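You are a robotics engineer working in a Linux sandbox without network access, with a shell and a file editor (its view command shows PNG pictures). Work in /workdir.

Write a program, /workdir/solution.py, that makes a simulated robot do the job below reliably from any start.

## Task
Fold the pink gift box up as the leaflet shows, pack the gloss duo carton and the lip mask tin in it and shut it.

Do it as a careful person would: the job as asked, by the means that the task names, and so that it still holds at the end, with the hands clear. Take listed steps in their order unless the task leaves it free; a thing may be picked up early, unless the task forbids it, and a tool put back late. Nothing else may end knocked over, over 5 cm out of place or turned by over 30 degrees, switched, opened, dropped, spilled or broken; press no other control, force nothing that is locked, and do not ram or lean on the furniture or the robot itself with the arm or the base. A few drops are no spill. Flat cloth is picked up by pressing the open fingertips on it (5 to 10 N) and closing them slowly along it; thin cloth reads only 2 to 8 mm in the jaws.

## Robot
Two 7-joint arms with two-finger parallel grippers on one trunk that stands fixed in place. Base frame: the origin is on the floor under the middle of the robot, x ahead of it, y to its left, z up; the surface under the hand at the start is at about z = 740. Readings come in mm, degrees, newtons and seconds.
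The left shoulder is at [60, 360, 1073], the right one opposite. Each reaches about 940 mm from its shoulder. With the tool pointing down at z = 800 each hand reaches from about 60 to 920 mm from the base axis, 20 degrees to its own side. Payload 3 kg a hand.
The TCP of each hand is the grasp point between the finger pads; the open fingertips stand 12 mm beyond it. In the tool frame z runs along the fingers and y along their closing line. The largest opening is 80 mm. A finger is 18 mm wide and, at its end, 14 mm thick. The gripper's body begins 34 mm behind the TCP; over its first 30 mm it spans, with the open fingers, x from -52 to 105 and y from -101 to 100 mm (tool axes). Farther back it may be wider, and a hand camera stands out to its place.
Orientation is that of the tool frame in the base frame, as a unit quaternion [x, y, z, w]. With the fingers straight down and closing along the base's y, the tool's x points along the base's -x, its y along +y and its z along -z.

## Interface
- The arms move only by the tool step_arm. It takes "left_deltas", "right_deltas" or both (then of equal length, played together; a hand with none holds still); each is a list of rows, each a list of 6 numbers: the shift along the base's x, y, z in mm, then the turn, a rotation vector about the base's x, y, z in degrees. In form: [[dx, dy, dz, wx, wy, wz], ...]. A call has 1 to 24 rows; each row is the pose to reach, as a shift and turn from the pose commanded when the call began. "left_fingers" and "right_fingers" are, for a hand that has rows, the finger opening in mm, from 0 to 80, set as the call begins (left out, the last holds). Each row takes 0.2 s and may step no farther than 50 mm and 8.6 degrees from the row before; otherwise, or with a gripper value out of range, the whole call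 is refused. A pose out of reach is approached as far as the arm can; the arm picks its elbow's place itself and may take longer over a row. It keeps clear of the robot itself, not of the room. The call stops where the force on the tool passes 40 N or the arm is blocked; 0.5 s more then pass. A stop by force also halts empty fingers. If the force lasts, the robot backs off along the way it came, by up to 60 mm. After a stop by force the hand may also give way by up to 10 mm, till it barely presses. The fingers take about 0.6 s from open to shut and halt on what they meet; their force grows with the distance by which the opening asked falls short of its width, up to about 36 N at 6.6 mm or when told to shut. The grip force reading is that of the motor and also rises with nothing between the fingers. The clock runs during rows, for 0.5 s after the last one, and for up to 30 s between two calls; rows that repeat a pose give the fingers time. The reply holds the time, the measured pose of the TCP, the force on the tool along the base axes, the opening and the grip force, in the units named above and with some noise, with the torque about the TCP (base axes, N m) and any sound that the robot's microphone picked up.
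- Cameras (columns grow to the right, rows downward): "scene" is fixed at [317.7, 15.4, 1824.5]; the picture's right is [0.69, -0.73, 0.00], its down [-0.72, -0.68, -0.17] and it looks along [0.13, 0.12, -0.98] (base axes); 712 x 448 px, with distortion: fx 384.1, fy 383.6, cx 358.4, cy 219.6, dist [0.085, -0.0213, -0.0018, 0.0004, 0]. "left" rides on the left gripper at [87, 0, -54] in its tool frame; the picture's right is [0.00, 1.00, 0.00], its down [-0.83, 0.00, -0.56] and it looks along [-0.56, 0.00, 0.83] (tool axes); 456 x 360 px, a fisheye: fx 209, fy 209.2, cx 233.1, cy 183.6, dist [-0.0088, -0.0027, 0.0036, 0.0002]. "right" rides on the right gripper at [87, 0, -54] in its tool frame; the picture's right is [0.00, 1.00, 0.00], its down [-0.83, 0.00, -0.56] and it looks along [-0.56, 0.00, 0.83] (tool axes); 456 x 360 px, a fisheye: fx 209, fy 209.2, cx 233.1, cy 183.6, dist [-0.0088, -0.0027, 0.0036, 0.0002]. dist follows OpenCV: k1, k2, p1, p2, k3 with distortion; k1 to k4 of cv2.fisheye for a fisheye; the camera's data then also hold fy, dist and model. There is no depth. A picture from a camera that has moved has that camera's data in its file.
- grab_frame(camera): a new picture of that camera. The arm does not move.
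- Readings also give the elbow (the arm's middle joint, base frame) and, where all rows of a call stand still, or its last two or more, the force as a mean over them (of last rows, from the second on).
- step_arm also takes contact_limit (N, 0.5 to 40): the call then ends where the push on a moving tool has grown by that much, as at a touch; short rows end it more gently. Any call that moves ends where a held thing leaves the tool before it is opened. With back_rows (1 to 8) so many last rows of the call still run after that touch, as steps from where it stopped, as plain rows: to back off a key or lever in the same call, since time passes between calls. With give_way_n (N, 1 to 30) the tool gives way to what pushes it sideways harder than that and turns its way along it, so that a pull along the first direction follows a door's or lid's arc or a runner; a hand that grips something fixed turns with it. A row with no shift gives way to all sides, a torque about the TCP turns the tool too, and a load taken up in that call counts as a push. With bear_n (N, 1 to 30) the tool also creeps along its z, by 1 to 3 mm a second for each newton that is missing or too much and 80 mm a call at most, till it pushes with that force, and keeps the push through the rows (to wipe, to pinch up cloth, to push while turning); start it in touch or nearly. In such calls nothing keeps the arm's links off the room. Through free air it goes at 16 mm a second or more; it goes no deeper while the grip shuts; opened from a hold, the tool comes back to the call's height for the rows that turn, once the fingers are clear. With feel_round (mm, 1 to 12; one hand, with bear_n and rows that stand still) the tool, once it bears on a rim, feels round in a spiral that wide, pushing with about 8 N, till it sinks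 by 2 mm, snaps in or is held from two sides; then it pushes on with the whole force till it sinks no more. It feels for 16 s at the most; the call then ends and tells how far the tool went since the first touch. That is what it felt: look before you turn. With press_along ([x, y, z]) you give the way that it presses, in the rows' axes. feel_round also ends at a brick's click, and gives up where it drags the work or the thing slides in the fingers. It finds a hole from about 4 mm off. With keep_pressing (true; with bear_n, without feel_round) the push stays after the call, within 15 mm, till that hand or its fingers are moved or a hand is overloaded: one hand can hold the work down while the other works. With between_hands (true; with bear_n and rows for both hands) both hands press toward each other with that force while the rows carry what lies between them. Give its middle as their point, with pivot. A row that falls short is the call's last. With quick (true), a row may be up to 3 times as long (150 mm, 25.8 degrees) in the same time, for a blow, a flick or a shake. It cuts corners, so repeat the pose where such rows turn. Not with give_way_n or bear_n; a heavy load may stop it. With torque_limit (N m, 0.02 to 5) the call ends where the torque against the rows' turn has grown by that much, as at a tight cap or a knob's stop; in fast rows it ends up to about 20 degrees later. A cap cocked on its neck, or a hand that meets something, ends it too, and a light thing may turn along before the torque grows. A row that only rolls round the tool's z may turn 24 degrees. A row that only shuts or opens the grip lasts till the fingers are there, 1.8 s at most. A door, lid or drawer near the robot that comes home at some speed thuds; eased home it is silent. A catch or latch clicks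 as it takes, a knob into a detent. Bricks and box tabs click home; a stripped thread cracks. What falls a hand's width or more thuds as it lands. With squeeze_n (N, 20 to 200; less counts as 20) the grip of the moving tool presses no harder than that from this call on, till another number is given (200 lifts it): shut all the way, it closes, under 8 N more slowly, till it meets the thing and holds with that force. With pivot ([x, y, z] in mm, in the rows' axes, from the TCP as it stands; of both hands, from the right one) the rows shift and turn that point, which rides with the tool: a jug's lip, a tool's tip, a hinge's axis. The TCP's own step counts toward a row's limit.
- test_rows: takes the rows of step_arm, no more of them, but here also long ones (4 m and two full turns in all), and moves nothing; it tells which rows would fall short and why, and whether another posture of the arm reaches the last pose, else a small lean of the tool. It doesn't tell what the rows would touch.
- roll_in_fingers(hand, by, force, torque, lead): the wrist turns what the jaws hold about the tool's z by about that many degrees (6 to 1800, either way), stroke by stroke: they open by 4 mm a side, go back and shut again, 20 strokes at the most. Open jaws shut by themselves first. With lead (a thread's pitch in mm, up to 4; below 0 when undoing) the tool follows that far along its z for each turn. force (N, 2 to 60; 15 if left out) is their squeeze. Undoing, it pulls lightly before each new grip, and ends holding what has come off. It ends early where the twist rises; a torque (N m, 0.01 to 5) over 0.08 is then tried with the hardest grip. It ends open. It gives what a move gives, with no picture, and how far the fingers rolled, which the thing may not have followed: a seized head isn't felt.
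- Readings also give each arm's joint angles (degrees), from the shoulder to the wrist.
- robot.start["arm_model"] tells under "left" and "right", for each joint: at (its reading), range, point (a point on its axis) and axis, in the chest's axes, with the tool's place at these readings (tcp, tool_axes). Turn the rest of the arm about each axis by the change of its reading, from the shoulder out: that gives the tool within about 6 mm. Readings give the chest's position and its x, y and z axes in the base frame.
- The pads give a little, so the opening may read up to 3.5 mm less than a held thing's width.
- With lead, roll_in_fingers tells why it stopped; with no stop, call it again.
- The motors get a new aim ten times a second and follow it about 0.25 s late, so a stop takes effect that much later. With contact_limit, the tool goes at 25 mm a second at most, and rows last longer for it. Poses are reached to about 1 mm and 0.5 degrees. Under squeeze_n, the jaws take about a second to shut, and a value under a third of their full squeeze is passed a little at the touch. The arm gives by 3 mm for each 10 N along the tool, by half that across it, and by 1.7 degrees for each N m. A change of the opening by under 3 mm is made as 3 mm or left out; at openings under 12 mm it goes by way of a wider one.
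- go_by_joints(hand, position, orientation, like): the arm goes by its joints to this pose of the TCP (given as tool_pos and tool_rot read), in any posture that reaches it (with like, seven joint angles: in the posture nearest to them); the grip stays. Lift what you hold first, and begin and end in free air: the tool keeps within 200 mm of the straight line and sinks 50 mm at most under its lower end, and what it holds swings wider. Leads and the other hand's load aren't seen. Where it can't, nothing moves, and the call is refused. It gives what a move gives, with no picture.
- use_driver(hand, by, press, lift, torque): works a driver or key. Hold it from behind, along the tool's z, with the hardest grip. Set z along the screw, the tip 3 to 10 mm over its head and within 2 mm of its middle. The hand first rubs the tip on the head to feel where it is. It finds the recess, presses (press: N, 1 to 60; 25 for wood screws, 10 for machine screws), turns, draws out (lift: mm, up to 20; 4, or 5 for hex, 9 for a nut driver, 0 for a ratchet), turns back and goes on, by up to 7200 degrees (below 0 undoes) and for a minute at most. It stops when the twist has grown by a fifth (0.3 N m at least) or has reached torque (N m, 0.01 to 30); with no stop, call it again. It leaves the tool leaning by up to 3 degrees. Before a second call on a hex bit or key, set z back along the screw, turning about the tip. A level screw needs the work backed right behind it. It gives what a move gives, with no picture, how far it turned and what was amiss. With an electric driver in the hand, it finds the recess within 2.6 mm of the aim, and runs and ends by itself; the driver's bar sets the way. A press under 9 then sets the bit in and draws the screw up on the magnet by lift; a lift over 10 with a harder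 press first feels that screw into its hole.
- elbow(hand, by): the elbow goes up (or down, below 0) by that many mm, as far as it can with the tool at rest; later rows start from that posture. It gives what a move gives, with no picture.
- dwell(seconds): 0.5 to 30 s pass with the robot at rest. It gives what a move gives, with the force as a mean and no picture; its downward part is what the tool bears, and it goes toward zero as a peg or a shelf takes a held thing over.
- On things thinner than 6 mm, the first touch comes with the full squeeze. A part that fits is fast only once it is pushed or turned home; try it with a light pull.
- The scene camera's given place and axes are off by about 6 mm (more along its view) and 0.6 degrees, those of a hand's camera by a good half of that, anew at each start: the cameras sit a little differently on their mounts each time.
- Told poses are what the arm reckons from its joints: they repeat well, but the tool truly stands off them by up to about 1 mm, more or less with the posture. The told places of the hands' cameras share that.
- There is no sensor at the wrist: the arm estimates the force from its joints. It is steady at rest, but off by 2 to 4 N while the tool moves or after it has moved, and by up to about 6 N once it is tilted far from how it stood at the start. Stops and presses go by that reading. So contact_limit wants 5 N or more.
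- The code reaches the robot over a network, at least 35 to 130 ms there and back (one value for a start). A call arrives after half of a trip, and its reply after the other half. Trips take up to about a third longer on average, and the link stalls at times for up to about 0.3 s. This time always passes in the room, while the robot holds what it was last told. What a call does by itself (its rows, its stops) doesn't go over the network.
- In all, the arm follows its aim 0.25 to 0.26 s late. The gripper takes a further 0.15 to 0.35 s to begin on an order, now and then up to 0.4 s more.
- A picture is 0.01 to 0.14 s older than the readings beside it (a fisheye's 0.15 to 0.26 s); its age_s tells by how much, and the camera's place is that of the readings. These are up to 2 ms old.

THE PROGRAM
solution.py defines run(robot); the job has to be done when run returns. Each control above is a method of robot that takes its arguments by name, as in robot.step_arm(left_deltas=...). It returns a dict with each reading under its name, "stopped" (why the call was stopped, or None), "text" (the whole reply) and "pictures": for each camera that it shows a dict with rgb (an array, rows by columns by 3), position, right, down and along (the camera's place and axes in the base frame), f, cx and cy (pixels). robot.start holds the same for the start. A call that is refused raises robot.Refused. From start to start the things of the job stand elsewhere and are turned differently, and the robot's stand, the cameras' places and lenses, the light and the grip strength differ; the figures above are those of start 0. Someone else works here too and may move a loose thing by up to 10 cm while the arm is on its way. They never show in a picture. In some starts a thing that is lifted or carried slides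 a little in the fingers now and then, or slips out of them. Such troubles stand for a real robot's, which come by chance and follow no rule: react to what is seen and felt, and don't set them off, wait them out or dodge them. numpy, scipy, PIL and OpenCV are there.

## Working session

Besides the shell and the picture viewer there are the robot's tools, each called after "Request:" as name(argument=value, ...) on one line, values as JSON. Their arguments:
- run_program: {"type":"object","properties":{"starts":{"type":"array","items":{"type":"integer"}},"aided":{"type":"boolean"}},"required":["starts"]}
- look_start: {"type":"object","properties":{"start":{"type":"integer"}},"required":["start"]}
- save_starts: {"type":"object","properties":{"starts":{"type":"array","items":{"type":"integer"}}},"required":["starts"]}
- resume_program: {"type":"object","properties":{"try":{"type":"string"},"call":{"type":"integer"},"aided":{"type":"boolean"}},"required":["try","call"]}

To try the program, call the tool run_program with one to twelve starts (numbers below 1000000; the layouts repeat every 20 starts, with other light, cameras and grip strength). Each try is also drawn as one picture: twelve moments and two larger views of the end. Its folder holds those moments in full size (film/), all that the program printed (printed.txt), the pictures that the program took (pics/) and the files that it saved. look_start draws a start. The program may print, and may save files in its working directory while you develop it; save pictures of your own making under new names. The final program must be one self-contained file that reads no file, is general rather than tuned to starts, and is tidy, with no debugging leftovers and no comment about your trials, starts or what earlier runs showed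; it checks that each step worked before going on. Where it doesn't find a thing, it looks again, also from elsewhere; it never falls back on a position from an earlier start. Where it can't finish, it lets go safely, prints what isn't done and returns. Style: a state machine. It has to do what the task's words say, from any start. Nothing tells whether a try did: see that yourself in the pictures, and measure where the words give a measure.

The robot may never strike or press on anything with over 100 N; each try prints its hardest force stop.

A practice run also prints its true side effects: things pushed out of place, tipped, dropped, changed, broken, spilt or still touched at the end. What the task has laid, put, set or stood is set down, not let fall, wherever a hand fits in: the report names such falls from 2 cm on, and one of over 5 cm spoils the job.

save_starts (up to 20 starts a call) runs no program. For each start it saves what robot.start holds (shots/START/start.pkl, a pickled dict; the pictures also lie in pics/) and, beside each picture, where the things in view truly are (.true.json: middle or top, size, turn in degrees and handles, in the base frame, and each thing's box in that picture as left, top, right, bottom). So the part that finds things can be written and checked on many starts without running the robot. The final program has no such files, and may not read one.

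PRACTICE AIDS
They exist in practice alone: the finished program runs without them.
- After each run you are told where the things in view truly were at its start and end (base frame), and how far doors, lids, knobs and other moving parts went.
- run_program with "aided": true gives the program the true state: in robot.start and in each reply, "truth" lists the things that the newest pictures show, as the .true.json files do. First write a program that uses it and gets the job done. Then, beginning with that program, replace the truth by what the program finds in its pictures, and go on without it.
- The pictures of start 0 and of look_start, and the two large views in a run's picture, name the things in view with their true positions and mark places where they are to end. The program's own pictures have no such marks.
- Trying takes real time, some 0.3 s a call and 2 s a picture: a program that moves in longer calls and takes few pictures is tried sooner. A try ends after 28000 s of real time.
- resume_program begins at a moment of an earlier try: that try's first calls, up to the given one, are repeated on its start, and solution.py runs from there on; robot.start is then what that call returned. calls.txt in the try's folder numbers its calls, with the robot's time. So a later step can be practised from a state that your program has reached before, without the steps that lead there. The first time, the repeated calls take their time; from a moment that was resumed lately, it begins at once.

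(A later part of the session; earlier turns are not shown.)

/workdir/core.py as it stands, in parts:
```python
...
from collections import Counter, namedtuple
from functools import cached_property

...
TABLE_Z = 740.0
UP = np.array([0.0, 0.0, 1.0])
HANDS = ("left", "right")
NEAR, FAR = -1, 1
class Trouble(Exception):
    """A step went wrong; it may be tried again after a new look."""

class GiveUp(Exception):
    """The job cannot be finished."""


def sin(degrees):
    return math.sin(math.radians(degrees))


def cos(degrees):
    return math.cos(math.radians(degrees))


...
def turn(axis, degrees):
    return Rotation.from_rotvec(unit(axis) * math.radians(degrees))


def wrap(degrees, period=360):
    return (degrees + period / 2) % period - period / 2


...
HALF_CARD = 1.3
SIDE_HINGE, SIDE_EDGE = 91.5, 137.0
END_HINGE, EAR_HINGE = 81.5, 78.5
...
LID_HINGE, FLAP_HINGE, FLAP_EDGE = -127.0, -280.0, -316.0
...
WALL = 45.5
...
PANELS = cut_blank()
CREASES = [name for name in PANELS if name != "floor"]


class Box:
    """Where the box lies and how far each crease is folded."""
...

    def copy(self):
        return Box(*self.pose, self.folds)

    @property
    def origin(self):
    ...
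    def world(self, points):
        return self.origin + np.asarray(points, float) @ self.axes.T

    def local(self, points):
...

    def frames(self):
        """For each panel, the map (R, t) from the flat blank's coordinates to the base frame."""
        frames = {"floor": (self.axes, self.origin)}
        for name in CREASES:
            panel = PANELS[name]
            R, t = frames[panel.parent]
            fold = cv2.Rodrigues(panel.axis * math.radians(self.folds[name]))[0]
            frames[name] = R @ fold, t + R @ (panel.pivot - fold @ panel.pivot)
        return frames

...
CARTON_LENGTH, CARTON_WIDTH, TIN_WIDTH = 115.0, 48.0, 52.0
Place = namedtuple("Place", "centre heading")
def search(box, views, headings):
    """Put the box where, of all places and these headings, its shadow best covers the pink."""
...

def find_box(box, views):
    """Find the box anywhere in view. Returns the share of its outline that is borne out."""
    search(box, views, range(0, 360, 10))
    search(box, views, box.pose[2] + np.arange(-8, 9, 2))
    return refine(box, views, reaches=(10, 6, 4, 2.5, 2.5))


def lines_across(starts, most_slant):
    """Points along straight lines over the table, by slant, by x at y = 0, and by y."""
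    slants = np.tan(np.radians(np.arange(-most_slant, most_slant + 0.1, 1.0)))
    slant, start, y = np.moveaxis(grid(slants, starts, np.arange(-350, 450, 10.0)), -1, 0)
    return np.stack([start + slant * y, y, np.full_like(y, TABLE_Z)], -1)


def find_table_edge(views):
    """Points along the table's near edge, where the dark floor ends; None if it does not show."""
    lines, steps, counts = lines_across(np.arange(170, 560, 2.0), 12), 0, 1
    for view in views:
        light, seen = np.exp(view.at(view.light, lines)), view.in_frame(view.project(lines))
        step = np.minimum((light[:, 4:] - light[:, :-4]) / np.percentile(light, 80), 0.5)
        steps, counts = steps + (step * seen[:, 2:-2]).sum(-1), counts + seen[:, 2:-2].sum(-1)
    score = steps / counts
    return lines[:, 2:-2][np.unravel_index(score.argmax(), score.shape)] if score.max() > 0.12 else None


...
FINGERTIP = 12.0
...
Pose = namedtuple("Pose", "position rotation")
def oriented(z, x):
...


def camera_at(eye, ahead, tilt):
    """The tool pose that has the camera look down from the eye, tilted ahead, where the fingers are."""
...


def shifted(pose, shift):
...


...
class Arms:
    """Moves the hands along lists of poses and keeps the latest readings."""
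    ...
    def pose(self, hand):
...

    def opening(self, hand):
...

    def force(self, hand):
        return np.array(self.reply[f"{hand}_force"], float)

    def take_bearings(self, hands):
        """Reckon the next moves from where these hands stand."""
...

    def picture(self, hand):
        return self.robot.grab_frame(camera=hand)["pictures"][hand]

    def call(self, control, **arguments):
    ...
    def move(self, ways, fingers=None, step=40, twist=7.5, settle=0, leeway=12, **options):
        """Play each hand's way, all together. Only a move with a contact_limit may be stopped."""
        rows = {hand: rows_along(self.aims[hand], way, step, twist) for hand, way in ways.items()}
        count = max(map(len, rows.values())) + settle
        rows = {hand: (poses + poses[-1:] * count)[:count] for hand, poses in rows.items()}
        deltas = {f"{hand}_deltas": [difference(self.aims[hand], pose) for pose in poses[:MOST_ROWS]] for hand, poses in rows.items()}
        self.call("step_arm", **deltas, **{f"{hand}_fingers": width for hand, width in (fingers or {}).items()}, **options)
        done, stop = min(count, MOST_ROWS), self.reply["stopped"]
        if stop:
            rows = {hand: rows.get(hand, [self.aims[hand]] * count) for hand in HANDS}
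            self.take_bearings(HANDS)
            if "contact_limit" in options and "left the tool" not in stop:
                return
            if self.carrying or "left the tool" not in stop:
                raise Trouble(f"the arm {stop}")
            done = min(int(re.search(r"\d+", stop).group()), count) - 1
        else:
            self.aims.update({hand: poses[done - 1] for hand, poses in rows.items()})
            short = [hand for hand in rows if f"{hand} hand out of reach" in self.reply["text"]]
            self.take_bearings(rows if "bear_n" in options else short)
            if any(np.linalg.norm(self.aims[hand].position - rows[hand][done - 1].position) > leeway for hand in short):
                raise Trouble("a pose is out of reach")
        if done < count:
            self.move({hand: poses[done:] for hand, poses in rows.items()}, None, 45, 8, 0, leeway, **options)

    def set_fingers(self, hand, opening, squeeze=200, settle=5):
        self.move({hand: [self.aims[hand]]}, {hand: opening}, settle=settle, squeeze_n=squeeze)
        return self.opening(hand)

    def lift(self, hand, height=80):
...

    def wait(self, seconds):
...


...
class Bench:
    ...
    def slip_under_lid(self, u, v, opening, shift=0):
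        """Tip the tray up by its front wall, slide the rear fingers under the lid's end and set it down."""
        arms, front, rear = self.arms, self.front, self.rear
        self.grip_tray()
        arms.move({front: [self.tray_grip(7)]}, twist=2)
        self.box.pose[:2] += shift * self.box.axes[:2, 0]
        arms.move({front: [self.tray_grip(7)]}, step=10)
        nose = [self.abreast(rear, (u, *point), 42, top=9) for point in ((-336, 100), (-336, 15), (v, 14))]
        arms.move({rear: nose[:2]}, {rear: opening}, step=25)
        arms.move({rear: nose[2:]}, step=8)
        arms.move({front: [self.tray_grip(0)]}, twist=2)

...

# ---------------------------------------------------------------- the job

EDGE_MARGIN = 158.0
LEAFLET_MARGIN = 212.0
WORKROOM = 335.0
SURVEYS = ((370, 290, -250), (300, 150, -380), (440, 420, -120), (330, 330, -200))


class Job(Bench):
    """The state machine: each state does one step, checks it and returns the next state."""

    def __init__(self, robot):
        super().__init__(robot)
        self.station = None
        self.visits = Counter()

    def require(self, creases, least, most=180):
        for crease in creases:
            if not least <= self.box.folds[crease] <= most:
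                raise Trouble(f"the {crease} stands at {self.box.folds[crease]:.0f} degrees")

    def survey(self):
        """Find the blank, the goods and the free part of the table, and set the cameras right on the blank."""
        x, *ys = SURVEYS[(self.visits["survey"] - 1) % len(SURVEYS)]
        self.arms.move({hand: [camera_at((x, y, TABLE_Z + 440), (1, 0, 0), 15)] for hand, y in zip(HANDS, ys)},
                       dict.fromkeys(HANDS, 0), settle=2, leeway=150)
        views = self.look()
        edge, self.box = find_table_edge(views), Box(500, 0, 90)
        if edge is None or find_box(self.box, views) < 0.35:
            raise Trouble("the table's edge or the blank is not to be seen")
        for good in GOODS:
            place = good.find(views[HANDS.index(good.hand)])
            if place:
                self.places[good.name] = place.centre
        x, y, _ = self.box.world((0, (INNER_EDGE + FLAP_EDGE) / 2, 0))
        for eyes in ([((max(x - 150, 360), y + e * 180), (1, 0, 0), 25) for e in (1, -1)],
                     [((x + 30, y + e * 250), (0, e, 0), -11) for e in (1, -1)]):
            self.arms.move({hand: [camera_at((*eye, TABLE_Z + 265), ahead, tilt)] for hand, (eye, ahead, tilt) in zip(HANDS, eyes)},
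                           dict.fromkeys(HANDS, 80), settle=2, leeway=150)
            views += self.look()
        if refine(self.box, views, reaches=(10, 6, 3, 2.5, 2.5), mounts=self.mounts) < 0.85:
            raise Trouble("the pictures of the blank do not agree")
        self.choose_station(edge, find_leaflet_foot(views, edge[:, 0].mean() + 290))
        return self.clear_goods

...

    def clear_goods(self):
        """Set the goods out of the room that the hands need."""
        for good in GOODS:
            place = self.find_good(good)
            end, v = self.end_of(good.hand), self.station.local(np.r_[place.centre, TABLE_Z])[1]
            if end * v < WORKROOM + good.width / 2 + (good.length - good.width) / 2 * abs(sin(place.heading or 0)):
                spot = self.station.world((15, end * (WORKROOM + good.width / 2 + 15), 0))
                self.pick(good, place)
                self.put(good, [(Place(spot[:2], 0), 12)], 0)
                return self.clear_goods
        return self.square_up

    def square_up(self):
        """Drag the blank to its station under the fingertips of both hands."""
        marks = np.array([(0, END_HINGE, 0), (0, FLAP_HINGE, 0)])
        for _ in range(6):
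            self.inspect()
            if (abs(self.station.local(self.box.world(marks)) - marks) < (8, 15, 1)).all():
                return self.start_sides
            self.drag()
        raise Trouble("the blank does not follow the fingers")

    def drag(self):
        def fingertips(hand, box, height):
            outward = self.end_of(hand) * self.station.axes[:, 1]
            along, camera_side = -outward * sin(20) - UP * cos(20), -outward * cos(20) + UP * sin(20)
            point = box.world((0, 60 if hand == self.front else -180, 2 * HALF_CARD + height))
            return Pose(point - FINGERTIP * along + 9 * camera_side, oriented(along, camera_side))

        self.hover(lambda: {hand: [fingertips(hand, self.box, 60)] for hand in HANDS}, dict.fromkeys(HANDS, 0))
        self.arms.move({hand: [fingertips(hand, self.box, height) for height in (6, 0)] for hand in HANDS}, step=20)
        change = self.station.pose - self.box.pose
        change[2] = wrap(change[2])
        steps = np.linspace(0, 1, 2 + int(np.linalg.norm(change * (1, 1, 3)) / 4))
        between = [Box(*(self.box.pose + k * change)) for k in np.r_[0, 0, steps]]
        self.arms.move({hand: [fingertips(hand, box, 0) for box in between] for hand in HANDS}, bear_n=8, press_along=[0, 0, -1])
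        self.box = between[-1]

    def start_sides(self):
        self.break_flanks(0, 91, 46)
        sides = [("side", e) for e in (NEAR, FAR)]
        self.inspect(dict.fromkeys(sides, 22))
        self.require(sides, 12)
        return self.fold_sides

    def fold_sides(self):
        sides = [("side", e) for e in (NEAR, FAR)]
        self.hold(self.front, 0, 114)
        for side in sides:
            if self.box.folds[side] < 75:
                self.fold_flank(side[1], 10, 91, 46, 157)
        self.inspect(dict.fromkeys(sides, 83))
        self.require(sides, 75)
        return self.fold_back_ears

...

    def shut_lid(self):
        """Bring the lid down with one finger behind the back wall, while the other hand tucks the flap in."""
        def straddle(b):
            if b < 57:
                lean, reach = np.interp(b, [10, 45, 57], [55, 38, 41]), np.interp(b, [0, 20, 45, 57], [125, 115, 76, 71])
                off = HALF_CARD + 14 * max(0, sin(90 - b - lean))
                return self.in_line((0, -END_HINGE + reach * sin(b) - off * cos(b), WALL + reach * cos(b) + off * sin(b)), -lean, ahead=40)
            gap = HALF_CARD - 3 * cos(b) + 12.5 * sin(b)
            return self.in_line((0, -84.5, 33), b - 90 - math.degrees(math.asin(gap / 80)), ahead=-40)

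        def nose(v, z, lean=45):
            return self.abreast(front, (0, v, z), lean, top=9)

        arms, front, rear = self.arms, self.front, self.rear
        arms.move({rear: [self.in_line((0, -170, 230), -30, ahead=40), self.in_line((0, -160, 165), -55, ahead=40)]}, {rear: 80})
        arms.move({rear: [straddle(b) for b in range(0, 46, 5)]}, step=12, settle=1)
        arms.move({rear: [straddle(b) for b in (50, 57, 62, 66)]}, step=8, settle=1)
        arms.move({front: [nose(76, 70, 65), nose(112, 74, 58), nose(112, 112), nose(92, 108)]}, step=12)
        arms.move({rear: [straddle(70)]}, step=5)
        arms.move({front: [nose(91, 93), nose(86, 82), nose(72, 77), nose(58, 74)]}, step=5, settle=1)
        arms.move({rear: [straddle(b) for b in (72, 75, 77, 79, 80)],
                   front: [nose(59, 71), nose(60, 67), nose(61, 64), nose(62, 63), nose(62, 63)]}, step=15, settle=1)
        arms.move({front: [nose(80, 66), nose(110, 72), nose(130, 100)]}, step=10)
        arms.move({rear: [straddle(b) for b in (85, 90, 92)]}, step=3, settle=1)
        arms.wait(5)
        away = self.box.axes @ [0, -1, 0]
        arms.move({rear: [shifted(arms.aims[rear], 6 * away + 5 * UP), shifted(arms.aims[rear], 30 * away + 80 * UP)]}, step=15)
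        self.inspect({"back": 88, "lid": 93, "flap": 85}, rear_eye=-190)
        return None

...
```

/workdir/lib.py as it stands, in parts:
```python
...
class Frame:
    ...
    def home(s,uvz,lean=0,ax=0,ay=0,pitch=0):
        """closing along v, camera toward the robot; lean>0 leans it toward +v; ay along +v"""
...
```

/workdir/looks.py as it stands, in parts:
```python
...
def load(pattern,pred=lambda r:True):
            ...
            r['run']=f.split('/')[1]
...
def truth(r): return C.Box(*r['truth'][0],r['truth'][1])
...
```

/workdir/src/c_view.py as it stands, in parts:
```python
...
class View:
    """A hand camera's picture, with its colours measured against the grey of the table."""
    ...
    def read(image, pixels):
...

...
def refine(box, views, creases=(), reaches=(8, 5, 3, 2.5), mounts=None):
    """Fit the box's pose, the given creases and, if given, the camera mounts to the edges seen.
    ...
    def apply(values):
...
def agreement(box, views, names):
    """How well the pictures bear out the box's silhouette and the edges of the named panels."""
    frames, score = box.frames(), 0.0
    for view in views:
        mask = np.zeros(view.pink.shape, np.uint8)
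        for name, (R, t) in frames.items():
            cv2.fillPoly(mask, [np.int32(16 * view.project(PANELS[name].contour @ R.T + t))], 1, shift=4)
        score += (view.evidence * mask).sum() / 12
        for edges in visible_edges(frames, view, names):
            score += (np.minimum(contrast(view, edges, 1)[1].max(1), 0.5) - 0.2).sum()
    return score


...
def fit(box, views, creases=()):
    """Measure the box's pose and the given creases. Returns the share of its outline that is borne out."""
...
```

View /workdir/tmp/m.png

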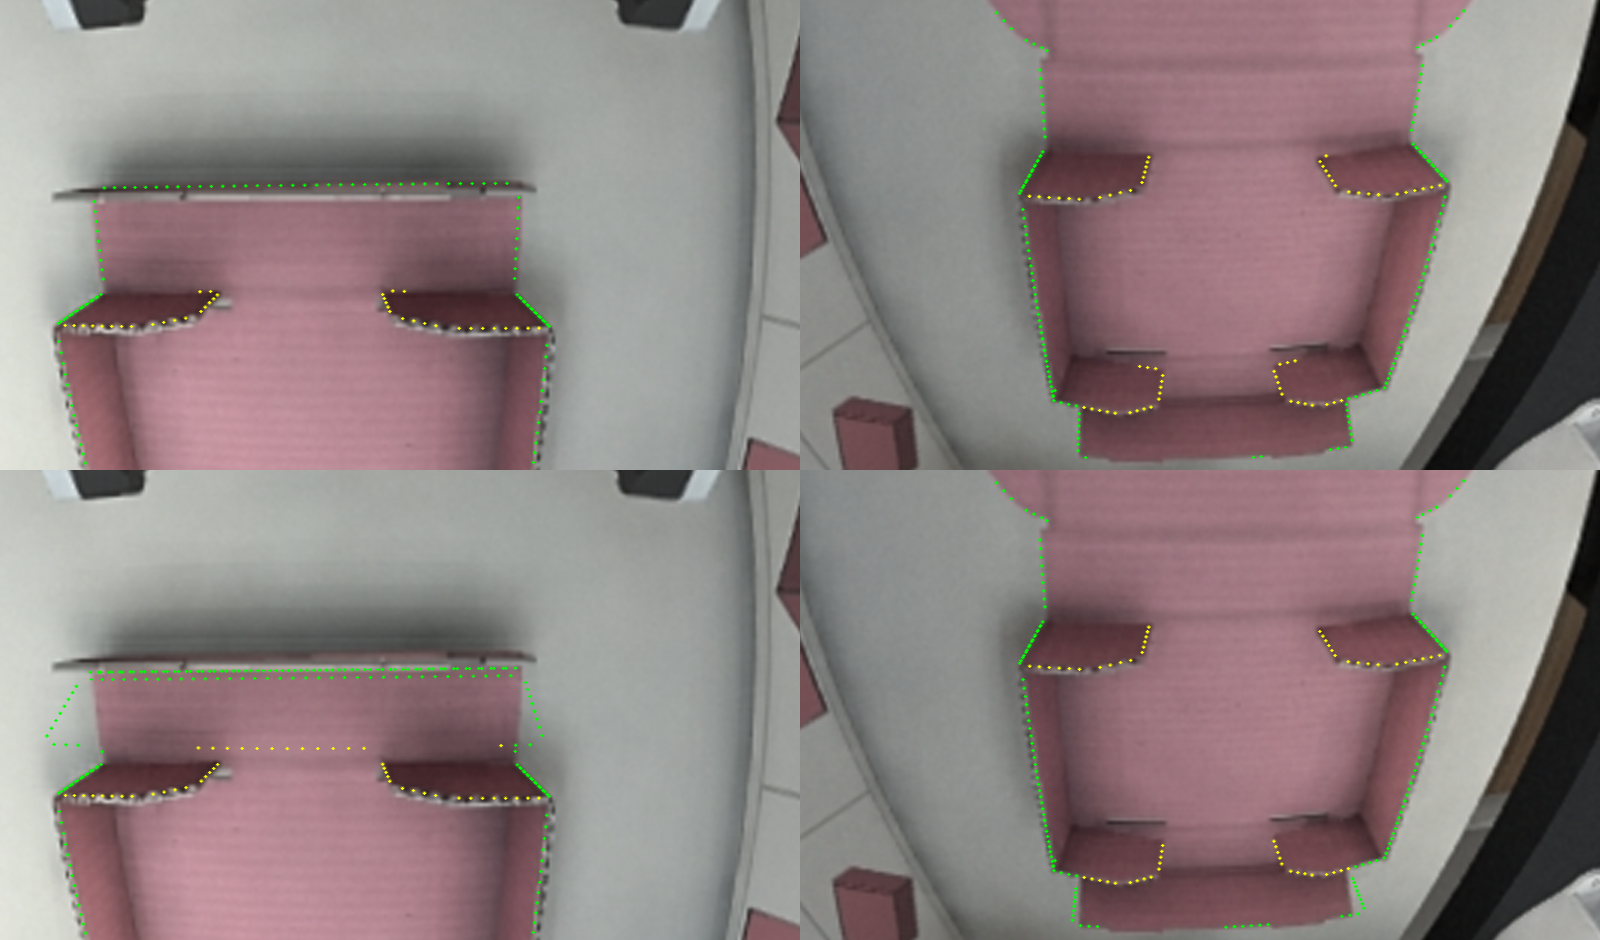

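```bash
cd /workdir && cp -r src src_v1 && python3 - <<'E'
p='src/c_view.py'; s=open(p).read()
s=s.replace("(view.evidence * mask).sum() / 12","(view.evidence * mask).sum() / 8")
open(p,'w').write(s)
p='src/d_find.py'; s=open(p).read()
s=s.replace('''def find_box(box, views):
    """Find the box anywhere in view. Returns the share of its outline that is borne out."""
    search(box, views, range(0, 360, 10))
''','''def find_box(box, views, most_turn=180):
    """Find the box anywhere in view. Returns the share of its outline that is borne out."""
    search(box, views, box.pose[2] + np.arange(-most_turn, most_turn + 1, 10))
''')
s=s.replace('''    return refine(box, views, reaches=(10, 6, 4, 2.5, 2.5))
''','''    return refine(box, views, reaches=(10, 6, 4, 2.5, 2.5))


def follow_box(box, views, expected):
    """The box as it now is, with the expected folds measured; None if the pictures do not bear it out."""
    creases = [crease for crease in expected if crease != "inner"]
    guesses = [{**box.folds, **expected}, box.folds] if expected else [box.folds]
    best, least = None, 0.5
    for moved in (False, True):
        for folds in guesses:
            guess = Box(*box.pose, folds)
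            if moved:
                find_box(guess, views, 40)
            share = fit(guess, views, creases)
            if share > least:
                best, least = guess, share + 0.1
            if least > 0.95:
                return best
    return best
''')
open(p,'w').write(s)
p='src/b_model.py'; s=open(p).read()
s=s.replace('''CREASES = [name for name in PANELS if name != "floor"]
''','''CREASES = [name for name in PANELS if name != "floor"]
SIDES, BACK_EARS, FRONT_EARS, WINGS = ([(kind, FAR), (kind, NEAR)] for kind in ("side", "back ear", "front ear", "wing"))
''')
s=s.replace('''    def copy(self):
        return Box(*self.pose, self.folds)

''','')
s=s.replace('''    def frames(self):''','''    def offset_from(self, other):
        """How far either end of the blank lies from the other box's, across and along it."""
        ends = np.array([(0, END_HINGE, 0), (0, FLAP_HINGE, 0)])
        return abs(other.local(self.world(ends)) - ends).max(0)[:2]

    def short_of(self, angle, creases):
        return [crease for crease in creases if self.folds[crease] < angle]

    def frames(self):''')
open(p,'w').write(s)
p='src/a_base.py'; s=open(p).read()
s=s.replace('''class GiveUp(Exception):
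    """The job cannot be finished."""


''','')
open(p,'w').write(s)
p='src/e_arms.py'; s=open(p).read()
s=s.replace('''        return self.robot.grab_frame(camera=hand)["pictures"][hand]
''','''        return self.robot.grab_frame(camera=hand)["pictures"][hand]
''')
s=s.replace('''    def force(self, hand):''','''    def grips(self, hand):
        return self.opening(hand) > 1.5 and self.reply[f"{hand}_grasp_force"] > 6

    def force(self, hand):''')
s=s.replace('''        """Play each hand's way, all together. Only a move with a contact_limit may be stopped."""''','''        """Play each hand's way, all together. Only a move with a contact_limit may end early, at a touch."""''')
s=s.replace('''    def set_fingers(self, hand, opening, squeeze=200, settle=5):
        self.move({hand: [self.aims[hand]]}, {hand: opening}, settle=settle, squeeze_n=squeeze)
''','''    def touches(self, hand, pose, force, step):
        """Feel toward a pose. Returns whether something was met on the way."""
        self.move({hand: [pose]}, step=step, settle=1, contact_limit=force)
        return bool(self.reply["stopped"])

    def set_fingers(self, hand, opening, settle=5):
        self.move({hand: [self.aims[hand]]}, {hand: opening}, settle=settle)
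''')
open(p,'w').write(s)
E
cat > src/f_bench.py <<'E'


# ---------------------------------------------------------------- looking at the box and handling it

Good = namedtuple("Good", "name find hand length width offset heading")
GOODS = (Good("gloss duo carton", find_carton, "left", CARTON_LENGTH, CARTON_WIDTH, 27, -90),
         Good("lip mask tin", find_tin, "right", TIN_WIDTH, TIN_WIDTH, 42, 0))
GRIP_HEIGHT = 5.0


class Bench:
    """What the robot knows of the table, and the hand movements that the job is made of."""

    def __init__(self, robot):
        self.arms = Arms(robot)
        self.mounts = {hand: np.zeros(6) for hand in HANDS}
        self.front, self.rear = HANDS
        self.box = Box(0, 0, 90)
        self.station = None
        self.expected = {}
        self.places = {}

    def end_of(self, hand):
        return 1 if hand == self.front else -1

    def fingertips_at(self, point, along, camera_side, spot):
        axes = self.box.axes
        return Pose(self.box.world(point) - axes @ (spot + FINGERTIP * along), oriented(axes @ along, axes @ camera_side))

    def abreast(self, hand, point, lean=35, roll=0, top=-9, far=0):
        """Fingers side by side across the box, the hand leaning to its own end with the camera on top.

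        The point is met by the spot of the fingertips that lies so far to the top and the far side."""
        end = self.end_of(hand)
        along, camera_side, across = turn((0, 1, 0), roll).apply(
            [(0, -end * sin(lean), -cos(lean)), (0, -end * cos(lean), sin(lean)), (1, 0, 0)])
        return self.fingertips_at(point, along, camera_side, top * camera_side + far * across)

    def in_line(self, point, lean=0, ahead=0):
        """One finger ahead of the other along the box, the hand leaning toward the front."""
        along, across = turn((1, 0, 0), -lean).apply([(0, 0, -1), (0, 1, 0)])
        return self.fingertips_at(point, along, np.array([-1.0, 0, 0]), ahead * across)

    def way_to(self, hand, goal):
        """A way to the goal that passes over all of the box."""
        clear = TABLE_Z + self.box.height() + 65
        return [shifted(pose, UP * max(0, clear - pose.position[2])) for pose in (self.arms.aims[hand], goal)] + [goal]

    def look(self, hands=HANDS):
        state = {hand: (*self.arms.pose(hand), self.arms.opening(hand)) for hand in HANDS}
        return [View(hand, self.arms.picture(hand), state, self.mounts[hand]) for hand in hands]

    def track(self, views, expected=None):
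        """Bring the box's pose and the expected folds up to date. Returns how far the box has moved."""
        before, found = self.box, follow_box(self.box, views, expected or {})
        if not found:
            raise Trouble("the box is not to be made out")
        self.box = found
        return found.offset_from(before).max()

    def confirm(self, hands, expected=None):
        """Look from where these hands are, to make sure that the box is still about where it was."""
        if self.track(self.look(hands), expected) > 15:
            raise Trouble("the box has moved")

    def inspect(self):
        """Look at the box from above with both hands and measure the folds that were being worked on."""
        folds = {**self.box.folds, **self.expected}
        eyes = {self.front: 100 if folds["top"] > 45 > folds["front"] + 25 else 170, self.rear: -400 if folds["back"] > 20 else -240}
        ways = {hand: self.way_to(hand, camera_at(self.box.world((30, v, 260)), self.end_of(hand) * self.box.axes[:, 1], -11))
                for hand, v in eyes.items()}
        self.arms.move(ways, dict.fromkeys(HANDS, 80), settle=1, leeway=150)
        self.track(self.look(), self.expected)
        self.expected = {}

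    def hover(self, goals, fingers):
        """Bring hands to their goals over the box, and see that it has not moved meanwhile."""
        self.arms.move({hand: [goal] for hand, goal in goals.items()}, fingers, settle=2)
        self.arms.take_bearings(goals)
        self.confirm(list(goals))

    def press(self, hand, pose_at, force):
        """Bear down with this force on what lies at height 0 of pose_at(height)."""
        self.arms.move({hand: [pose_at(5)]})
        idle, height = self.arms.force(hand)[2], 0.7 - force / 6
        for _ in range(5):
            self.arms.move({hand: [pose_at(height)]}, step=3, settle=1)
            missing = force - (self.arms.force(hand)[2] - idle)
            if missing < 2.5:
                return
            height -= max(0.7, missing / 5)
        raise Trouble("the hand finds nothing to bear on")

    def hold(self, hand, u, v, force=24, lean=42, opening=60):
        """Keep a flat part of the card down on the table with the fingertips."""
        def pose_at(height):
            return self.abreast(hand, (u, v, 2 * HALF_CARD + height), lean)

        self.hover({hand: pose_at(75)}, {hand: opening})
        self.press(hand, pose_at, force)
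        self.confirm([hand])

    def drag(self):
        """Slide the box to its station under the fingertips of both hands."""
        marks = {self.front: -140, self.rear: -290} if self.box.height() > 10 else {self.front: 60, self.rear: -180}

        def fingertips(hand, box, height):
            outward = self.end_of(hand) * self.station.axes[:, 1]
            along, camera_side = -outward * sin(20) - UP * cos(20), -outward * cos(20) + UP * sin(20)
            point = box.world((0, marks[hand], 2 * HALF_CARD + height))
            return Pose(point - FINGERTIP * along + 9 * camera_side, oriented(along, camera_side))

        self.hover({hand: fingertips(hand, self.box, 70) for hand in HANDS}, dict.fromkeys(HANDS, 0))
        self.arms.move({hand: [fingertips(hand, self.box, height) for height in (6, 0)] for hand in HANDS}, step=20)
        change = self.station.pose - self.box.pose
        change[2] = wrap(change[2])
        steps = np.linspace(0, 1, 2 + int(np.linalg.norm(change * (1, 1, 3)) / 4))
        between = [Box(*(self.box.pose + k * change), self.box.folds) for k in np.r_[0, 0, steps]]
        self.arms.move({hand: [fingertips(hand, box, 0) for box in between] for hand in HANDS}, bear_n=8, press_along=[0, 0, -1])
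        self.box = between[-1]

    def break_flanks(self, flanks, v, hinge, length):
        """Push in on the edges of flat flanks and lift them, which breaks their creases.

        Two opposite flanks are pushed against each other, a single one against a holding hand."""
        def along(stops):
            return {hand: [self.abreast(hand, (e * u, v + e * apart, z), 35, e * roll, far=e * 40) for u, z, roll, apart in stops]
                    for hand, e in pushers.items()}

        arms, edge = self.arms, hinge + length
        pushers = {self.front if e == FAR else self.rear: e for _, e in flanks}
        for holder in set(HANDS) - set(pushers):
            self.hold(holder, self.end_of(holder) * 62, v + self.end_of(holder) * 10, 28, 35, 0)
        self.hover({hand: way[0] for hand, way in along([(edge + 13, 100, 3, 60)]).items()}, dict.fromkeys(pushers, 80))
        arms.move(along([(edge + 9, 8, 3, 10)]))
        arms.move(along([(edge + 5, -1, 3, 10)]), step=2, settle=1)
        arms.move(along([(edge - 7, -1.5, 3, 10), (edge - 7, -1.5, 3, 10), (edge - 9, 4, -2, 10)]), step=1.5, settle=2)
        arms.move(along([(hinge - 11 + length * cos(a), length * sin(a), -2, 10) for a in range(10, 45, 5)]), step=5, settle=1)
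        arms.move(along([(edge + 4, length * sin(40), 0, 10), (edge + 10, 70, 0, 40)]), step=10)

    def fold_over(self, hand, pose_at, hinge, length, slope, angle):
        """Get a finger under a raised panel, stand it up and hold it past upright so that it sets.

        pose_at(x, z) puts the finger's pad at x, measured outward, and height z."""
        reach, rising = length - 11, []
        for a in range(20, 91, 10):
            z = min(max(5, length * sin(a) - 10), reach)
            slant = (length * sin(a) - z) * math.tan(math.radians(min(slope, 90 - a)))
            rising.append(pose_at(hinge + length * cos(a) - slant - 2 + 4 * sin(a), z))
        over = [pose_at(hinge + reach * cos(a) + 2 * sin(a), reach * sin(a) + 2 - 2 * cos(a)) for a in np.linspace(100, angle, 6)]
        self.arms.move({hand: [pose_at(hinge + length + 10, 75)]}, {hand: 60})
        self.arms.move({hand: [pose_at(hinge + length + 8, 5)]})
        self.arms.move({hand: rising}, step=5, settle=1)
        self.arms.move({hand: over}, step=8)
        self.arms.wait(4)
        self.arms.move({hand: over[::-1] + [pose_at(hinge + 10, reach), pose_at(hinge + 24, reach)]}, step=8)
        self.arms.move({hand: [pose_at(hinge + 24, 75)]}, step=20)

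    def fold_flank(self, e, v, hinge, length, angle):
        self.fold_over(self.rear, lambda u, z: self.abreast(self.rear, (e * u, v, z), 35, e * 12, far=e * 30),
                       hinge, length, 12, angle)

    def fold_ear(self, hand, e, angle):
        """Sweep the shut fingers round a corner of the floor, so that the ear there turns inward."""
        def pose_at(a, z=30, off=16):
            point = e * (90 - 38 * sin(a) + off * cos(a)), self.end_of(hand) * (EAR_HINGE + 38 * cos(a) + off * sin(a)), z
            return self.abreast(hand, point, 30, top=0)

        over = [pose_at(a) for a in np.linspace(100, angle, 6)]
        self.arms.move({hand: [pose_at(0, 90, 30), pose_at(0, 30, 30)]}, {hand: 0})
        self.arms.move({hand: [pose_at(a) for a in range(0, 91, 10)] + over}, step=10)
        self.arms.wait(4)
        self.arms.move({hand: over[::-1] + [pose_at(90), pose_at(80), pose_at(70), pose_at(70, 90)]}, step=15)

    def straighten_side(self, hand, e):
        stops = (124, 75), (124, 32), (105, 32), (119, 32), (119, 75)
        way = [self.abreast(hand, (e * u, self.end_of(hand) * 50, z), 30, top=0) for u, z in stops]
        self.arms.move({hand: way[:2]}, {hand: 0})
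        self.arms.move({hand: way[2:3]}, step=6, settle=1)
        self.arms.move({hand: way[3:]}, step=15)

    def tray_grip(self, angle):
        """The front hand's pose on the front wall when the tray's rear is tipped up by this angle."""
        return self.in_line((0, END_HINGE - 3.5 + 28 * sin(angle), 28 + min(angle, 1)), angle)

    def grip_tray(self):
        self.hover({self.front: self.in_line((0, 78, 100))}, {self.front: 40})
        self.arms.move({self.front: [self.tray_grip(0)]}, step=15)
        if not 4 < self.arms.set_fingers(self.front, 0) < 16:
            raise Trouble("the front wall is not between the fingers")

    def draw_tray(self):
        """Draw the box to its station by its front wall."""
        self.grip_tray()
        self.box.pose = self.station.pose.copy()
        self.arms.move({self.front: [shifted(self.arms.aims[self.front], UP), self.tray_grip(2)]}, step=15, twist=2)
        self.arms.move({self.front: [self.tray_grip(0)]})
        self.arms.set_fingers(self.front, 40)

    def slip_under_lid(self, u, v, opening):
        """Tip the tray up by its front wall, slide the rear fingers under the lid's end and set it down."""
        arms, front, rear = self.arms, self.front, self.rear
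        self.grip_tray()
        arms.move({front: [self.tray_grip(7)]}, twist=2)
        nose = [self.abreast(rear, (u, *point), 42, top=9) for point in ((-336, 100), (-336, 15), (v, 14))]
        arms.move({rear: nose[:2]}, {rear: opening}, step=25)
        blocked = not arms.grips(front) or arms.touches(rear, nose[2], 8, step=5)
        arms.move({front: [self.tray_grip(0)]}, twist=2)
        if blocked:
            raise Trouble("the fingers do not get under the lid")

    def under_lid(self, angle):
        """The rear fingers under the lid while it swings up with the back wall."""
        point = 0, -END_HINGE - 185 * cos(angle) - HALF_CARD * sin(angle), 185 * sin(angle) - max(0, 14 - angle / 3)
        return self.abreast(self.rear, point, min(60, 42 + angle / 2), top=9)

    def over_good(self, place, height):
        """Fingers down, astride a good that lies along the place's heading with its underside at this height."""
        return Pose(np.r_[place.centre, TABLE_Z + height + GRIP_HEIGHT + FINGERTIP],
                    oriented(-UP, (-cos(place.heading), -sin(place.heading), 0)))

    def find_good(self, good):
        """Look for a good from over where it was last seen, then from farther up and around."""
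        arms, hand = self.arms, good.hand
        last = self.places.get(good.name, np.array([500.0, 350.0 if hand == "left" else -300.0]))
        for dx, dy, z in ((-60, 0, 240), (-80, 60, 400), (-80, -120, 420), (-20, 150, 420)):
            goal = camera_at(np.r_[last + (dx, dy), TABLE_Z + z], (1, 0, 0), 25)
            arms.move({hand: self.way_to(hand, goal)}, {hand: 80}, settle=1, leeway=150)
            place = good.find(self.look([hand])[0])
            if place:
                self.places[good.name] = place.centre
                return place
        raise Trouble(f"the {good.name} is not to be seen")

    def pick(self, good, place):
        arms, hand = self.arms, good.hand
        for _ in range(4):
            aim = Place(place.centre, place.heading or 0)
            arms.move({hand: [self.over_good(aim, 70)]}, {hand: 80}, settle=1)
            place = good.find(self.look([hand])[0])
            if not place:
                raise Trouble(f"the {good.name} is no longer under the hand")
            self.places[good.name] = place.centre
            if np.linalg.norm(place.centre - aim.centre) < 10:
                break
        place = Place(place.centre, aim.heading + wrap((place.heading or 0) - aim.heading, 180))
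        arms.move({hand: [self.over_good(place, 25)]}, step=15)
        if arms.touches(hand, self.over_good(place, 0), 10, step=5):
            raise Trouble(f"the fingers do not pass round the {good.name}")
        if abs(arms.set_fingers(hand, 0, settle=8) - good.width + 2) > 5:
            raise Trouble(f"the {good.name} is not between the fingers")
        arms.carrying = good
        arms.move({hand: [shifted(arms.aims[hand], UP * 14)]}, step=6)

    def carry(self, good, stops):
        """Carry the held good through stops, each a place and the height of its underside."""
        for place, height in stops:
            try:
                self.arms.move({good.hand: [self.over_good(place, height)]}, step=25, twist=6)
            finally:
                self.places[good.name] = self.arms.pose(good.hand).position[:2]
            if not self.arms.grips(good.hand):
                raise Trouble(f"the {good.name} has slipped out")

    def set_down(self, good, floor=0):
        """Lower the held good till it stands on something, and let it go."""
        arms, hand = self.arms, good.hand
        position, rotation = arms.aims[hand]
        arms.carrying = None
        if arms.grips(hand):
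            arms.touches(hand, Pose(np.r_[position[:2], TABLE_Z + floor + GRIP_HEIGHT + FINGERTIP - 2], rotation), 6, step=4)
        arms.set_fingers(hand, good.width + 9)
        arms.lift(hand, 90)

    def let_go(self):
        """Put down what is carried, open what grips, and back both hands out along their fingers."""
        arms = self.arms
        arms.take_bearings(HANDS)
        if arms.carrying:
            self.set_down(arms.carrying)
        for hand in filter(arms.grips, HANDS):
            arms.set_fingers(hand, min(80, arms.opening(hand) + 25))
        arms.move({hand: [shifted(aim, aim.rotation.apply((0, 0, -50)))] for hand, aim in arms.aims.items()}, step=10, leeway=60)
E
python3 - <<'E'
old=open('/workdir/src_v1/g_job.py').read()
def part(a,b): return old[old.index(a):old.index(b)]
new='''

# ---------------------------------------------------------------- the job

EDGE_MARGIN = 158.0
LEAFLET_MARGIN = 212.0
WORKROOM = 335.0
SURVEYS = ((370, 290, -250), (300, 150, -380), (440, 420, -120), (330, 330, -200))
MOST_TRIES = 4


class Job(Bench):
    """The state machine. Each state sees whether its step is done; if so it names the next state,
    if not it does the step, looks at the result and names itself."""

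    def __init__(self, robot):
        super().__init__(robot)
        self.step = self.survey
        self.tries = Counter()
        self.locked = False
        self.packed = []

    def begin(self, step, expected=(), most=MOST_TRIES):
        """Count a try at a step, and note which folds it should change. Returns the number of earlier tries."""
        self.step, self.expected = step, dict(expected)
        self.tries[step.__name__] += 1
        if self.tries[step.__name__] > most:
            raise GiveUp(f"it did not come about in {most} tries")
        return self.tries[step.__name__] - 1

    def survey(self):
        """Find the blank, the goods and the free part of the table, and set the cameras right on the blank."""
        x, *ys = SURVEYS[self.begin(self.survey)]
'''+part("        self.arms.move({hand: [camera_at((x, y, TABLE_Z + 440)","    def clear_goods")+'''    def clear_goods(self):
        """Set the goods out of the room that the hands need."""
        self.begin(self.clear_goods, most=8)
        for good in GOODS:
            place = self.find_good(good)
            end, v = self.end_of(good.hand), self.station.local(np.r_[place.centre, TABLE_Z])[1]
            if end * v < WORKROOM + good.width / 2 + (good.length - good.width) / 2 * abs(sin(place.heading or 0)):
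                spot = self.station.world((15, end * (WORKROOM + good.width / 2 + 15), 0))
                self.pick(good, place)
                self.carry(good, [(Place(spot[:2], 0), 14)])
                self.set_down(good)
                return self.clear_goods
        self.inspect()
        return self.at_station(self.start_sides)

    def at_station(self, step, shift=(0, 0)):
        """Go on with a step once the box is at its station, which moves by the shift."""
        self.station.pose[:2] = self.station.world((*shift, 0))[:2]
        self.step = step
        return self.move_box

    def move_box(self):
        if (self.box.offset_from(self.station) < (8, 15)).all():
            self.tries["move_box"] = 0
            return self.step
        self.tries["move_box"] += 1
        if self.tries["move_box"] > 2 * MOST_TRIES:
            raise GiveUp("the box does not follow the fingers")
        if self.locked:
            self.draw_tray()
        else:
            self.drag()
        self.inspect()
        return self.move_box

    def start_sides(self):
        flat = self.box.short_of(10, SIDES)
        if not flat:
            return self.fold_sides
        self.begin(self.start_sides, dict.fromkeys(flat, 20))
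        self.break_flanks(flat, 0, 91, 46)
        self.inspect()
        return self.start_sides

    def fold_sides(self):
        low = self.box.short_of(76, SIDES)
        if not low:
            return self.fold_back_ears
        again = self.begin(self.fold_sides, dict.fromkeys(low, 83))
        self.hold(self.front, 0, 114, 18)
        for _, e in low[::-1]:
            self.fold_flank(e, 10, 91, 46, 157 + 5 * again)
        self.inspect()
        return self.fold_sides

    def fold_ears(self, step, ears, hand, holder):
        again = self.begin(step, dict.fromkeys(ears + SIDES, 85))
        self.hold(holder, 0, 114 if holder == self.front else -122)
        for _, e in ears:
            self.fold_ear(hand, e, 155 + 5 * again)
            self.straighten_side(hand, e)
        self.inspect()
        return step

    def fold_back_ears(self):
        ears = self.box.short_of(70, BACK_EARS)
        return self.fold_ears(self.fold_back_ears, ears, self.rear, self.front) if ears else self.fold_front_ears

    def fold_front_ears(self):
        ears = self.box.short_of(70, FRONT_EARS)
        return self.fold_ears(self.fold_front_ears, ears, self.front, self.rear) if ears else self.start_roll

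    def start_roll(self):
        """Break the crease at the front wall's top by pushing in on the blank's end and lifting it."""
        def pad(v, z, lean):
            return self.in_line((0, v, z), lean, ahead=20)

        if self.box.folds["top"] > 9:
            return self.crease_roll
        again = self.begin(self.start_roll, {"front": 0, "top": 17, "inner": 3})
        arms, front, edge = self.arms, self.front, 178
        self.hold(self.rear, 0, -122)
        arms.move({front: [pad(edge + 10, 80, 5), pad(edge + 8, 8, 5)]}, {front: 40})
        arms.move({front: [pad(edge + 5, -1, 5)]}, step=2, settle=1)
        arms.move({front: [pad(edge - 5 - again, -1, 5)]}, step=1.5, settle=1)
        arms.move({front: [pad(edge - 6.3 - again, 3, 1)]}, step=1.5, settle=1)
        arms.move({front: [pad(123 - again + 48 * cos(a), 48 * sin(a), a / 3) for a in range(10, 56, 5)]}, step=5, settle=5)
        arms.move({front: [pad(edge + 4, 34, 18), pad(edge + 15, 80, 10)]}, step=10)
        self.inspect()
        return self.start_roll

    def crease_roll(self):
        """Fold the inner wall back over the front wall, so that it stays standing."""
        if self.box.folds["top"] > 62:
            return self.raise_front
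        again = self.begin(self.crease_roll, {"front": 0, "top": 77, "inner": 4})
        self.hold(self.rear, 0, -122)
        self.fold_over(self.front, lambda v, z: self.in_line((0, v, z), 15, ahead=30), 129, 50, 15, 150 + 5 * again)
        self.inspect()
        return self.crease_roll

    def raise_front(self):
        """Take the standing inner wall between the fingers and carry the front wall up by it."""
        def grip(front, inner, push=0, beyond=13):
            reach = 45 - push
            point = 0, END_HINGE + reach * cos(front) + beyond * cos(inner - 3), 1.5 + reach * sin(front) + beyond * sin(inner - 3)
            return self.in_line(point, 90 - inner)

        if self.box.folds["front"] > 30:
            return self.lock_front
        self.begin(self.raise_front, {"front": 44, "top": 65})
        arms, front = self.arms, self.front
        self.hold(self.rear, 0, -122)
        arms.move({front: [grip(0, 83, beyond=65)]}, {front: 50})
        arms.move({front: [grip(0, 83)]}, step=10)
        if arms.set_fingers(front, 0) > 8:
            raise Trouble("the fingers do not close on the inner wall")
        arms.move({front: [grip(0, 83, 7)]}, step=2, settle=1)
        arms.move({front: [grip(a, min(83 + a, 118), 7 - a / 15) for a in range(10, 100, 10)]}, step=4, twist=4)
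        arms.wait(2)
        arms.set_fingers(front, 80)
        arms.move({front: [self.in_line((0, 90, 75), -15), self.in_line((0, 110, 110))]}, step=15)
        self.inspect()
        return self.raise_front

    def lock_front(self):
        """Push the front wall upright, roll the inner wall over the ears and pinch its tabs home."""
        def pad(v, z, lean, opening):
            return self.in_line((0, v, z), lean, ahead=opening / 2)

        if self.locked:
            self.box.folds.update({"top": 83, "inner": 96, **dict.fromkeys(FRONT_EARS, 90)})
            return self.at_station(self.start_wings, (0, 140))
        self.begin(self.lock_front, {"front": 89, "top": 82, "inner": 97, **dict.fromkeys(SIDES, 89)})
        arms, front = self.arms, self.front
        self.hold(self.rear, 0, -122)
        arms.move({front: [pad(175, 90, 35, 50), pad(170, 32, 35, 50)]}, {front: 50}, step=20)
        arms.move({front: [pad(84, 32, 35, 50), pad(82, 33, 35, 50)]}, step=5, settle=1)
        arms.move({front: [pad(83, 34, 35, 42)]}, {front: 42}, settle=3)
        arms.move({front: [pad(83, 34, 3, 42), pad(83, 30, 0, 42), pad(83, 20, 0, 42)]}, step=3, twist=3, settle=1)
        arms.move({front: [self.in_line((0, 72, 20))]}, step=3)
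        arms.set_fingers(front, 26)
        arms.move({front: [self.in_line((0, 71, 15)), self.in_line((0, 71, 7)), self.in_line((0, 73, 7))]}, step=2, settle=1)
        pinched = arms.set_fingers(front, 0, settle=8)
        for lean in (8, 10, 12, 12):
            if pinched > 10.5:
                arms.move({front: [self.in_line((0, 73, 7), lean)]}, {front: 0}, twist=2, settle=2)
                arms.move({front: [self.in_line((0, 77, 7))]}, {front: 0}, twist=2, settle=2)
                pinched = arms.opening(front)
        arms.set_fingers(front, 40)
        self.inspect()
        self.locked = arms.clicks >= 2 and self.box.folds["front"] > 82
        return self.lock_front

    def start_wings(self):
        flat = self.box.short_of(10, WINGS)
        if not flat:
            return self.fold_wings
        self.begin(self.start_wings, dict.fromkeys(flat, 20))
        self.break_flanks(flat, -210, 87, 35)
        self.inspect()
        return self.start_wings

    def fold_wings(self):
        low = self.box.short_of(88, WINGS)
        if not low:
            return self.fold_flap
        again = self.begin(self.fold_wings, dict.fromkeys(low, 94))
        self.hold(self.front, 0, -150, 18, 33)
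        for _, e in low[::-1]:
            self.fold_flank(e, -240, 87, 35, 172 + 3 * again)
        self.inspect()
        return self.fold_wings

    def fold_flap(self):
        """Crease the flap no farther than upright: its spring is what will hold the lid shut."""
        def nose(v, z):
            return self.abreast(rear, (-30, v, z), 42, top=9)

        def on_lid(height):
            return self.abreast(front, (45, -195, 2 * HALF_CARD + height), 30)

        if self.box.folds["flap"] > 35:
            return self.at_station(self.raise_back, (55, 0))
        self.begin(self.fold_flap, {"back": 0, "lid": 0, "flap": 52})
        arms, front, rear = self.arms, self.front, self.rear
        self.slip_under_lid(-30, -304, 0)
        arms.set_fingers(front, 40)
        arms.lift(front)
        arms.move({front: [self.abreast(front, (45, -100, 110), 30), on_lid(70)]}, {front: 0})
        self.press(front, on_lid, 18)
        arms.move({rear: [nose(FLAP_HINGE + 5 - 26 * cos(a) - 2.5 * sin(a), 26 * sin(a)) for a in np.linspace(55, 105, 5)]}, step=5)
        arms.wait(4)
        arms.move({rear: [nose(-305, 26), nose(-320, 80)]}, step=8)
        self.inspect()
        return self.fold_flap

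    def raise_back(self):
        if self.box.folds["back"] > 28:
            return self.pack
        self.begin(self.raise_back, {"back": 42, "lid": 0})
        arms, front, rear = self.arms, self.front, self.rear
        self.slip_under_lid(0, -268, 40)
        arms.move({rear: [self.under_lid(a) for a in range(10, 101, 10)]}, step=15)
        arms.wait(5)
        arms.move({rear: [self.under_lid(a) for a in range(80, 29, -10)] + [self.abreast(rear, (0, -310, 80), 50, top=9)]}, step=20)
        arms.set_fingers(front, 40)
        self.inspect()
        return self.raise_back

    def pack(self):
        """Carry each good low over the table to the tray, lift it over the wall and set it down inside."""
        def stops(*points):
            across = wrap(self.box.pose[2] - 90, 180)
            return [(Place(self.box.world((u, v, 0))[:2], across + heading), height) for u, v, heading, height in points]

        waiting = [good for good in GOODS if good.name not in self.packed]
        if not waiting:
            return self.bend_lid
        self.begin(self.pack, most=10)
        good = waiting[0]
        place = self.find_good(good)
        if (abs(self.box.local(np.r_[place.centre, TABLE_Z])[:2]) < (SIDE_HINGE - 22, END_HINGE - 22)).all():
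            self.packed.append(good.name)
            self.inspect()
            return self.pack
        self.pick(good, place)
        spot = self.end_of(good.hand) * good.offset, -3, good.heading
        beside, watcher = ((spot[0], 162, good.heading), self.rear) if good.hand == self.front else ((-162, -3, 0), self.front)
        if good.hand == self.rear and self.box.local(np.r_[place.centre, TABLE_Z])[0] > -140:
            self.carry(good, stops((-162, -370, 0, 14)))
        self.carry(good, stops((*beside, 14)))
        self.confirm([watcher])
        self.carry(good, stops((*beside, WALL + 16), (*spot, WALL + 16), (*spot, 22)))
        self.set_down(good, 2 * HALF_CARD)
        return self.pack

    def steady_front(self):
        """Keep the tray down by the top of its front wall."""
        def pose_at(height):
            return self.abreast(self.front, (0, 80, WALL + 0.5 + height), 65)

        self.arms.move({self.front: [self.abreast(self.front, (0, 110, 130), 30)]}, {self.front: 60})
        self.hover({self.front: pose_at(40)}, {self.front: 60})
        self.press(self.front, pose_at, 14)

    def bend_lid(self):
        """Swing the back wall up against the ears and crease the lid over it."""
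        def pushing(b):
            lean = 62 - b / 3
            off = HALF_CARD + 9 * abs(sin(lean - 90 + b))
            return self.abreast(rear, (0, -END_HINGE + 130 * sin(b) - off * cos(b), WALL + 130 * cos(b) + off * sin(b)), lean, top=0)

        if self.box.folds["lid"] > 22:
            return self.shut_lid
        self.begin(self.bend_lid, {"back": 50, "lid": 36})
        arms, rear = self.arms, self.rear
        self.steady_front()
        arms.move({rear: [self.abreast(rear, (0, -340, 100), 50, top=9)]}, {rear: 40})
        arms.move({rear: [self.under_lid(a) for a in range(22, 96, 8)] + [pushing(b) for b in range(12, 67, 6)]}, step=15)
        arms.wait(3)
        arms.move({rear: [pushing(b) for b in (50, 35, 20, 5, -10)] + [self.abreast(rear, (0, -170, 200), 30)]}, step=20)
        self.inspect()
        return self.bend_lid

'''+part("    def shut_lid(self):","        self.inspect({\"back\": 88")+'''        self.inspect()
        return self.shut_lid

    def recover(self):
        """Let go, look at the box afresh, and take up the step that was cut short."""
        self.let_go()
        if not self.station:
            return self.survey
        self.inspect()
        if self.step == self.clear_goods or (self.box.offset_from(self.station) < (25, 45)).all():
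            return self.step
        return self.move_box

    def enter(self, state):
        return state()

    def run(self, state=None):
        state, troubles = state or self.survey, 0
        while state:
            try:
                state = self.enter(state)
            except Trouble as trouble:
                print(f"Trouble at '{self.step.__name__}': {trouble}")
                troubles += 1
                if troubles > 25:
                    raise GiveUp(str(trouble)) from trouble
                state = self.recover


def run(robot):
    job = Job(robot)
    try:
        job.run()
    except GiveUp as reason:
        print(f"Not done: '{job.step.__name__}' and the steps after it; {reason}")
        with suppress(Trouble):
            job.let_go()
'''
new=new.replace('''        arms, front, rear = self.arms, self.front, self.rear
        arms.move({rear: [self.in_line((0, -170, 230), -30, ahead=40), self.in_line''','''        if self.box.folds["back"] > 80 and self.box.folds["back"] + self.box.folds["lid"] > 172:
            return None
        self.begin(self.shut_lid, {"back": 88, "lid": 94, "flap": 85})
        arms, front, rear = self.arms, self.front, self.rear
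        self.steady_front()
        arms.move({rear: [self.in_line((0, -260, 230), -30, ahead=40), self.in_line((0, -170, 210), -40, ahead=40),
                          self.in_line''')
new=new.replace("nose(72, 77), nose(58, 74)","nose(72, 77), nose(59, 74)").replace("[nose(59, 71), nose(60, 67), nose(61, 64), nose(62, 63), nose(62, 63)]","[nose(60, 71), nose(61, 67), nose(62, 64), nose(63, 63), nose(63, 63)]")
open('/workdir/src/g_job.py','w').write(new)
p='/workdir/src/a_base.py'; s=open(p).read()
s=s.replace('''def sin(degrees)''','''class GiveUp(Exception):
    """The job cannot be finished."""


def sin(degrees)''',1).replace("from functools","from contextlib import suppress\nfrom functools")
open(p,'w').write(s)
E
cat > dev.py <<'E'
"""development wrapper: logs truth beside the estimates, stores views and states"""
import pickle, numpy as np, time, traceback
import core as C
np.set_printoptions(precision=1, suppress=True, linewidth=200)
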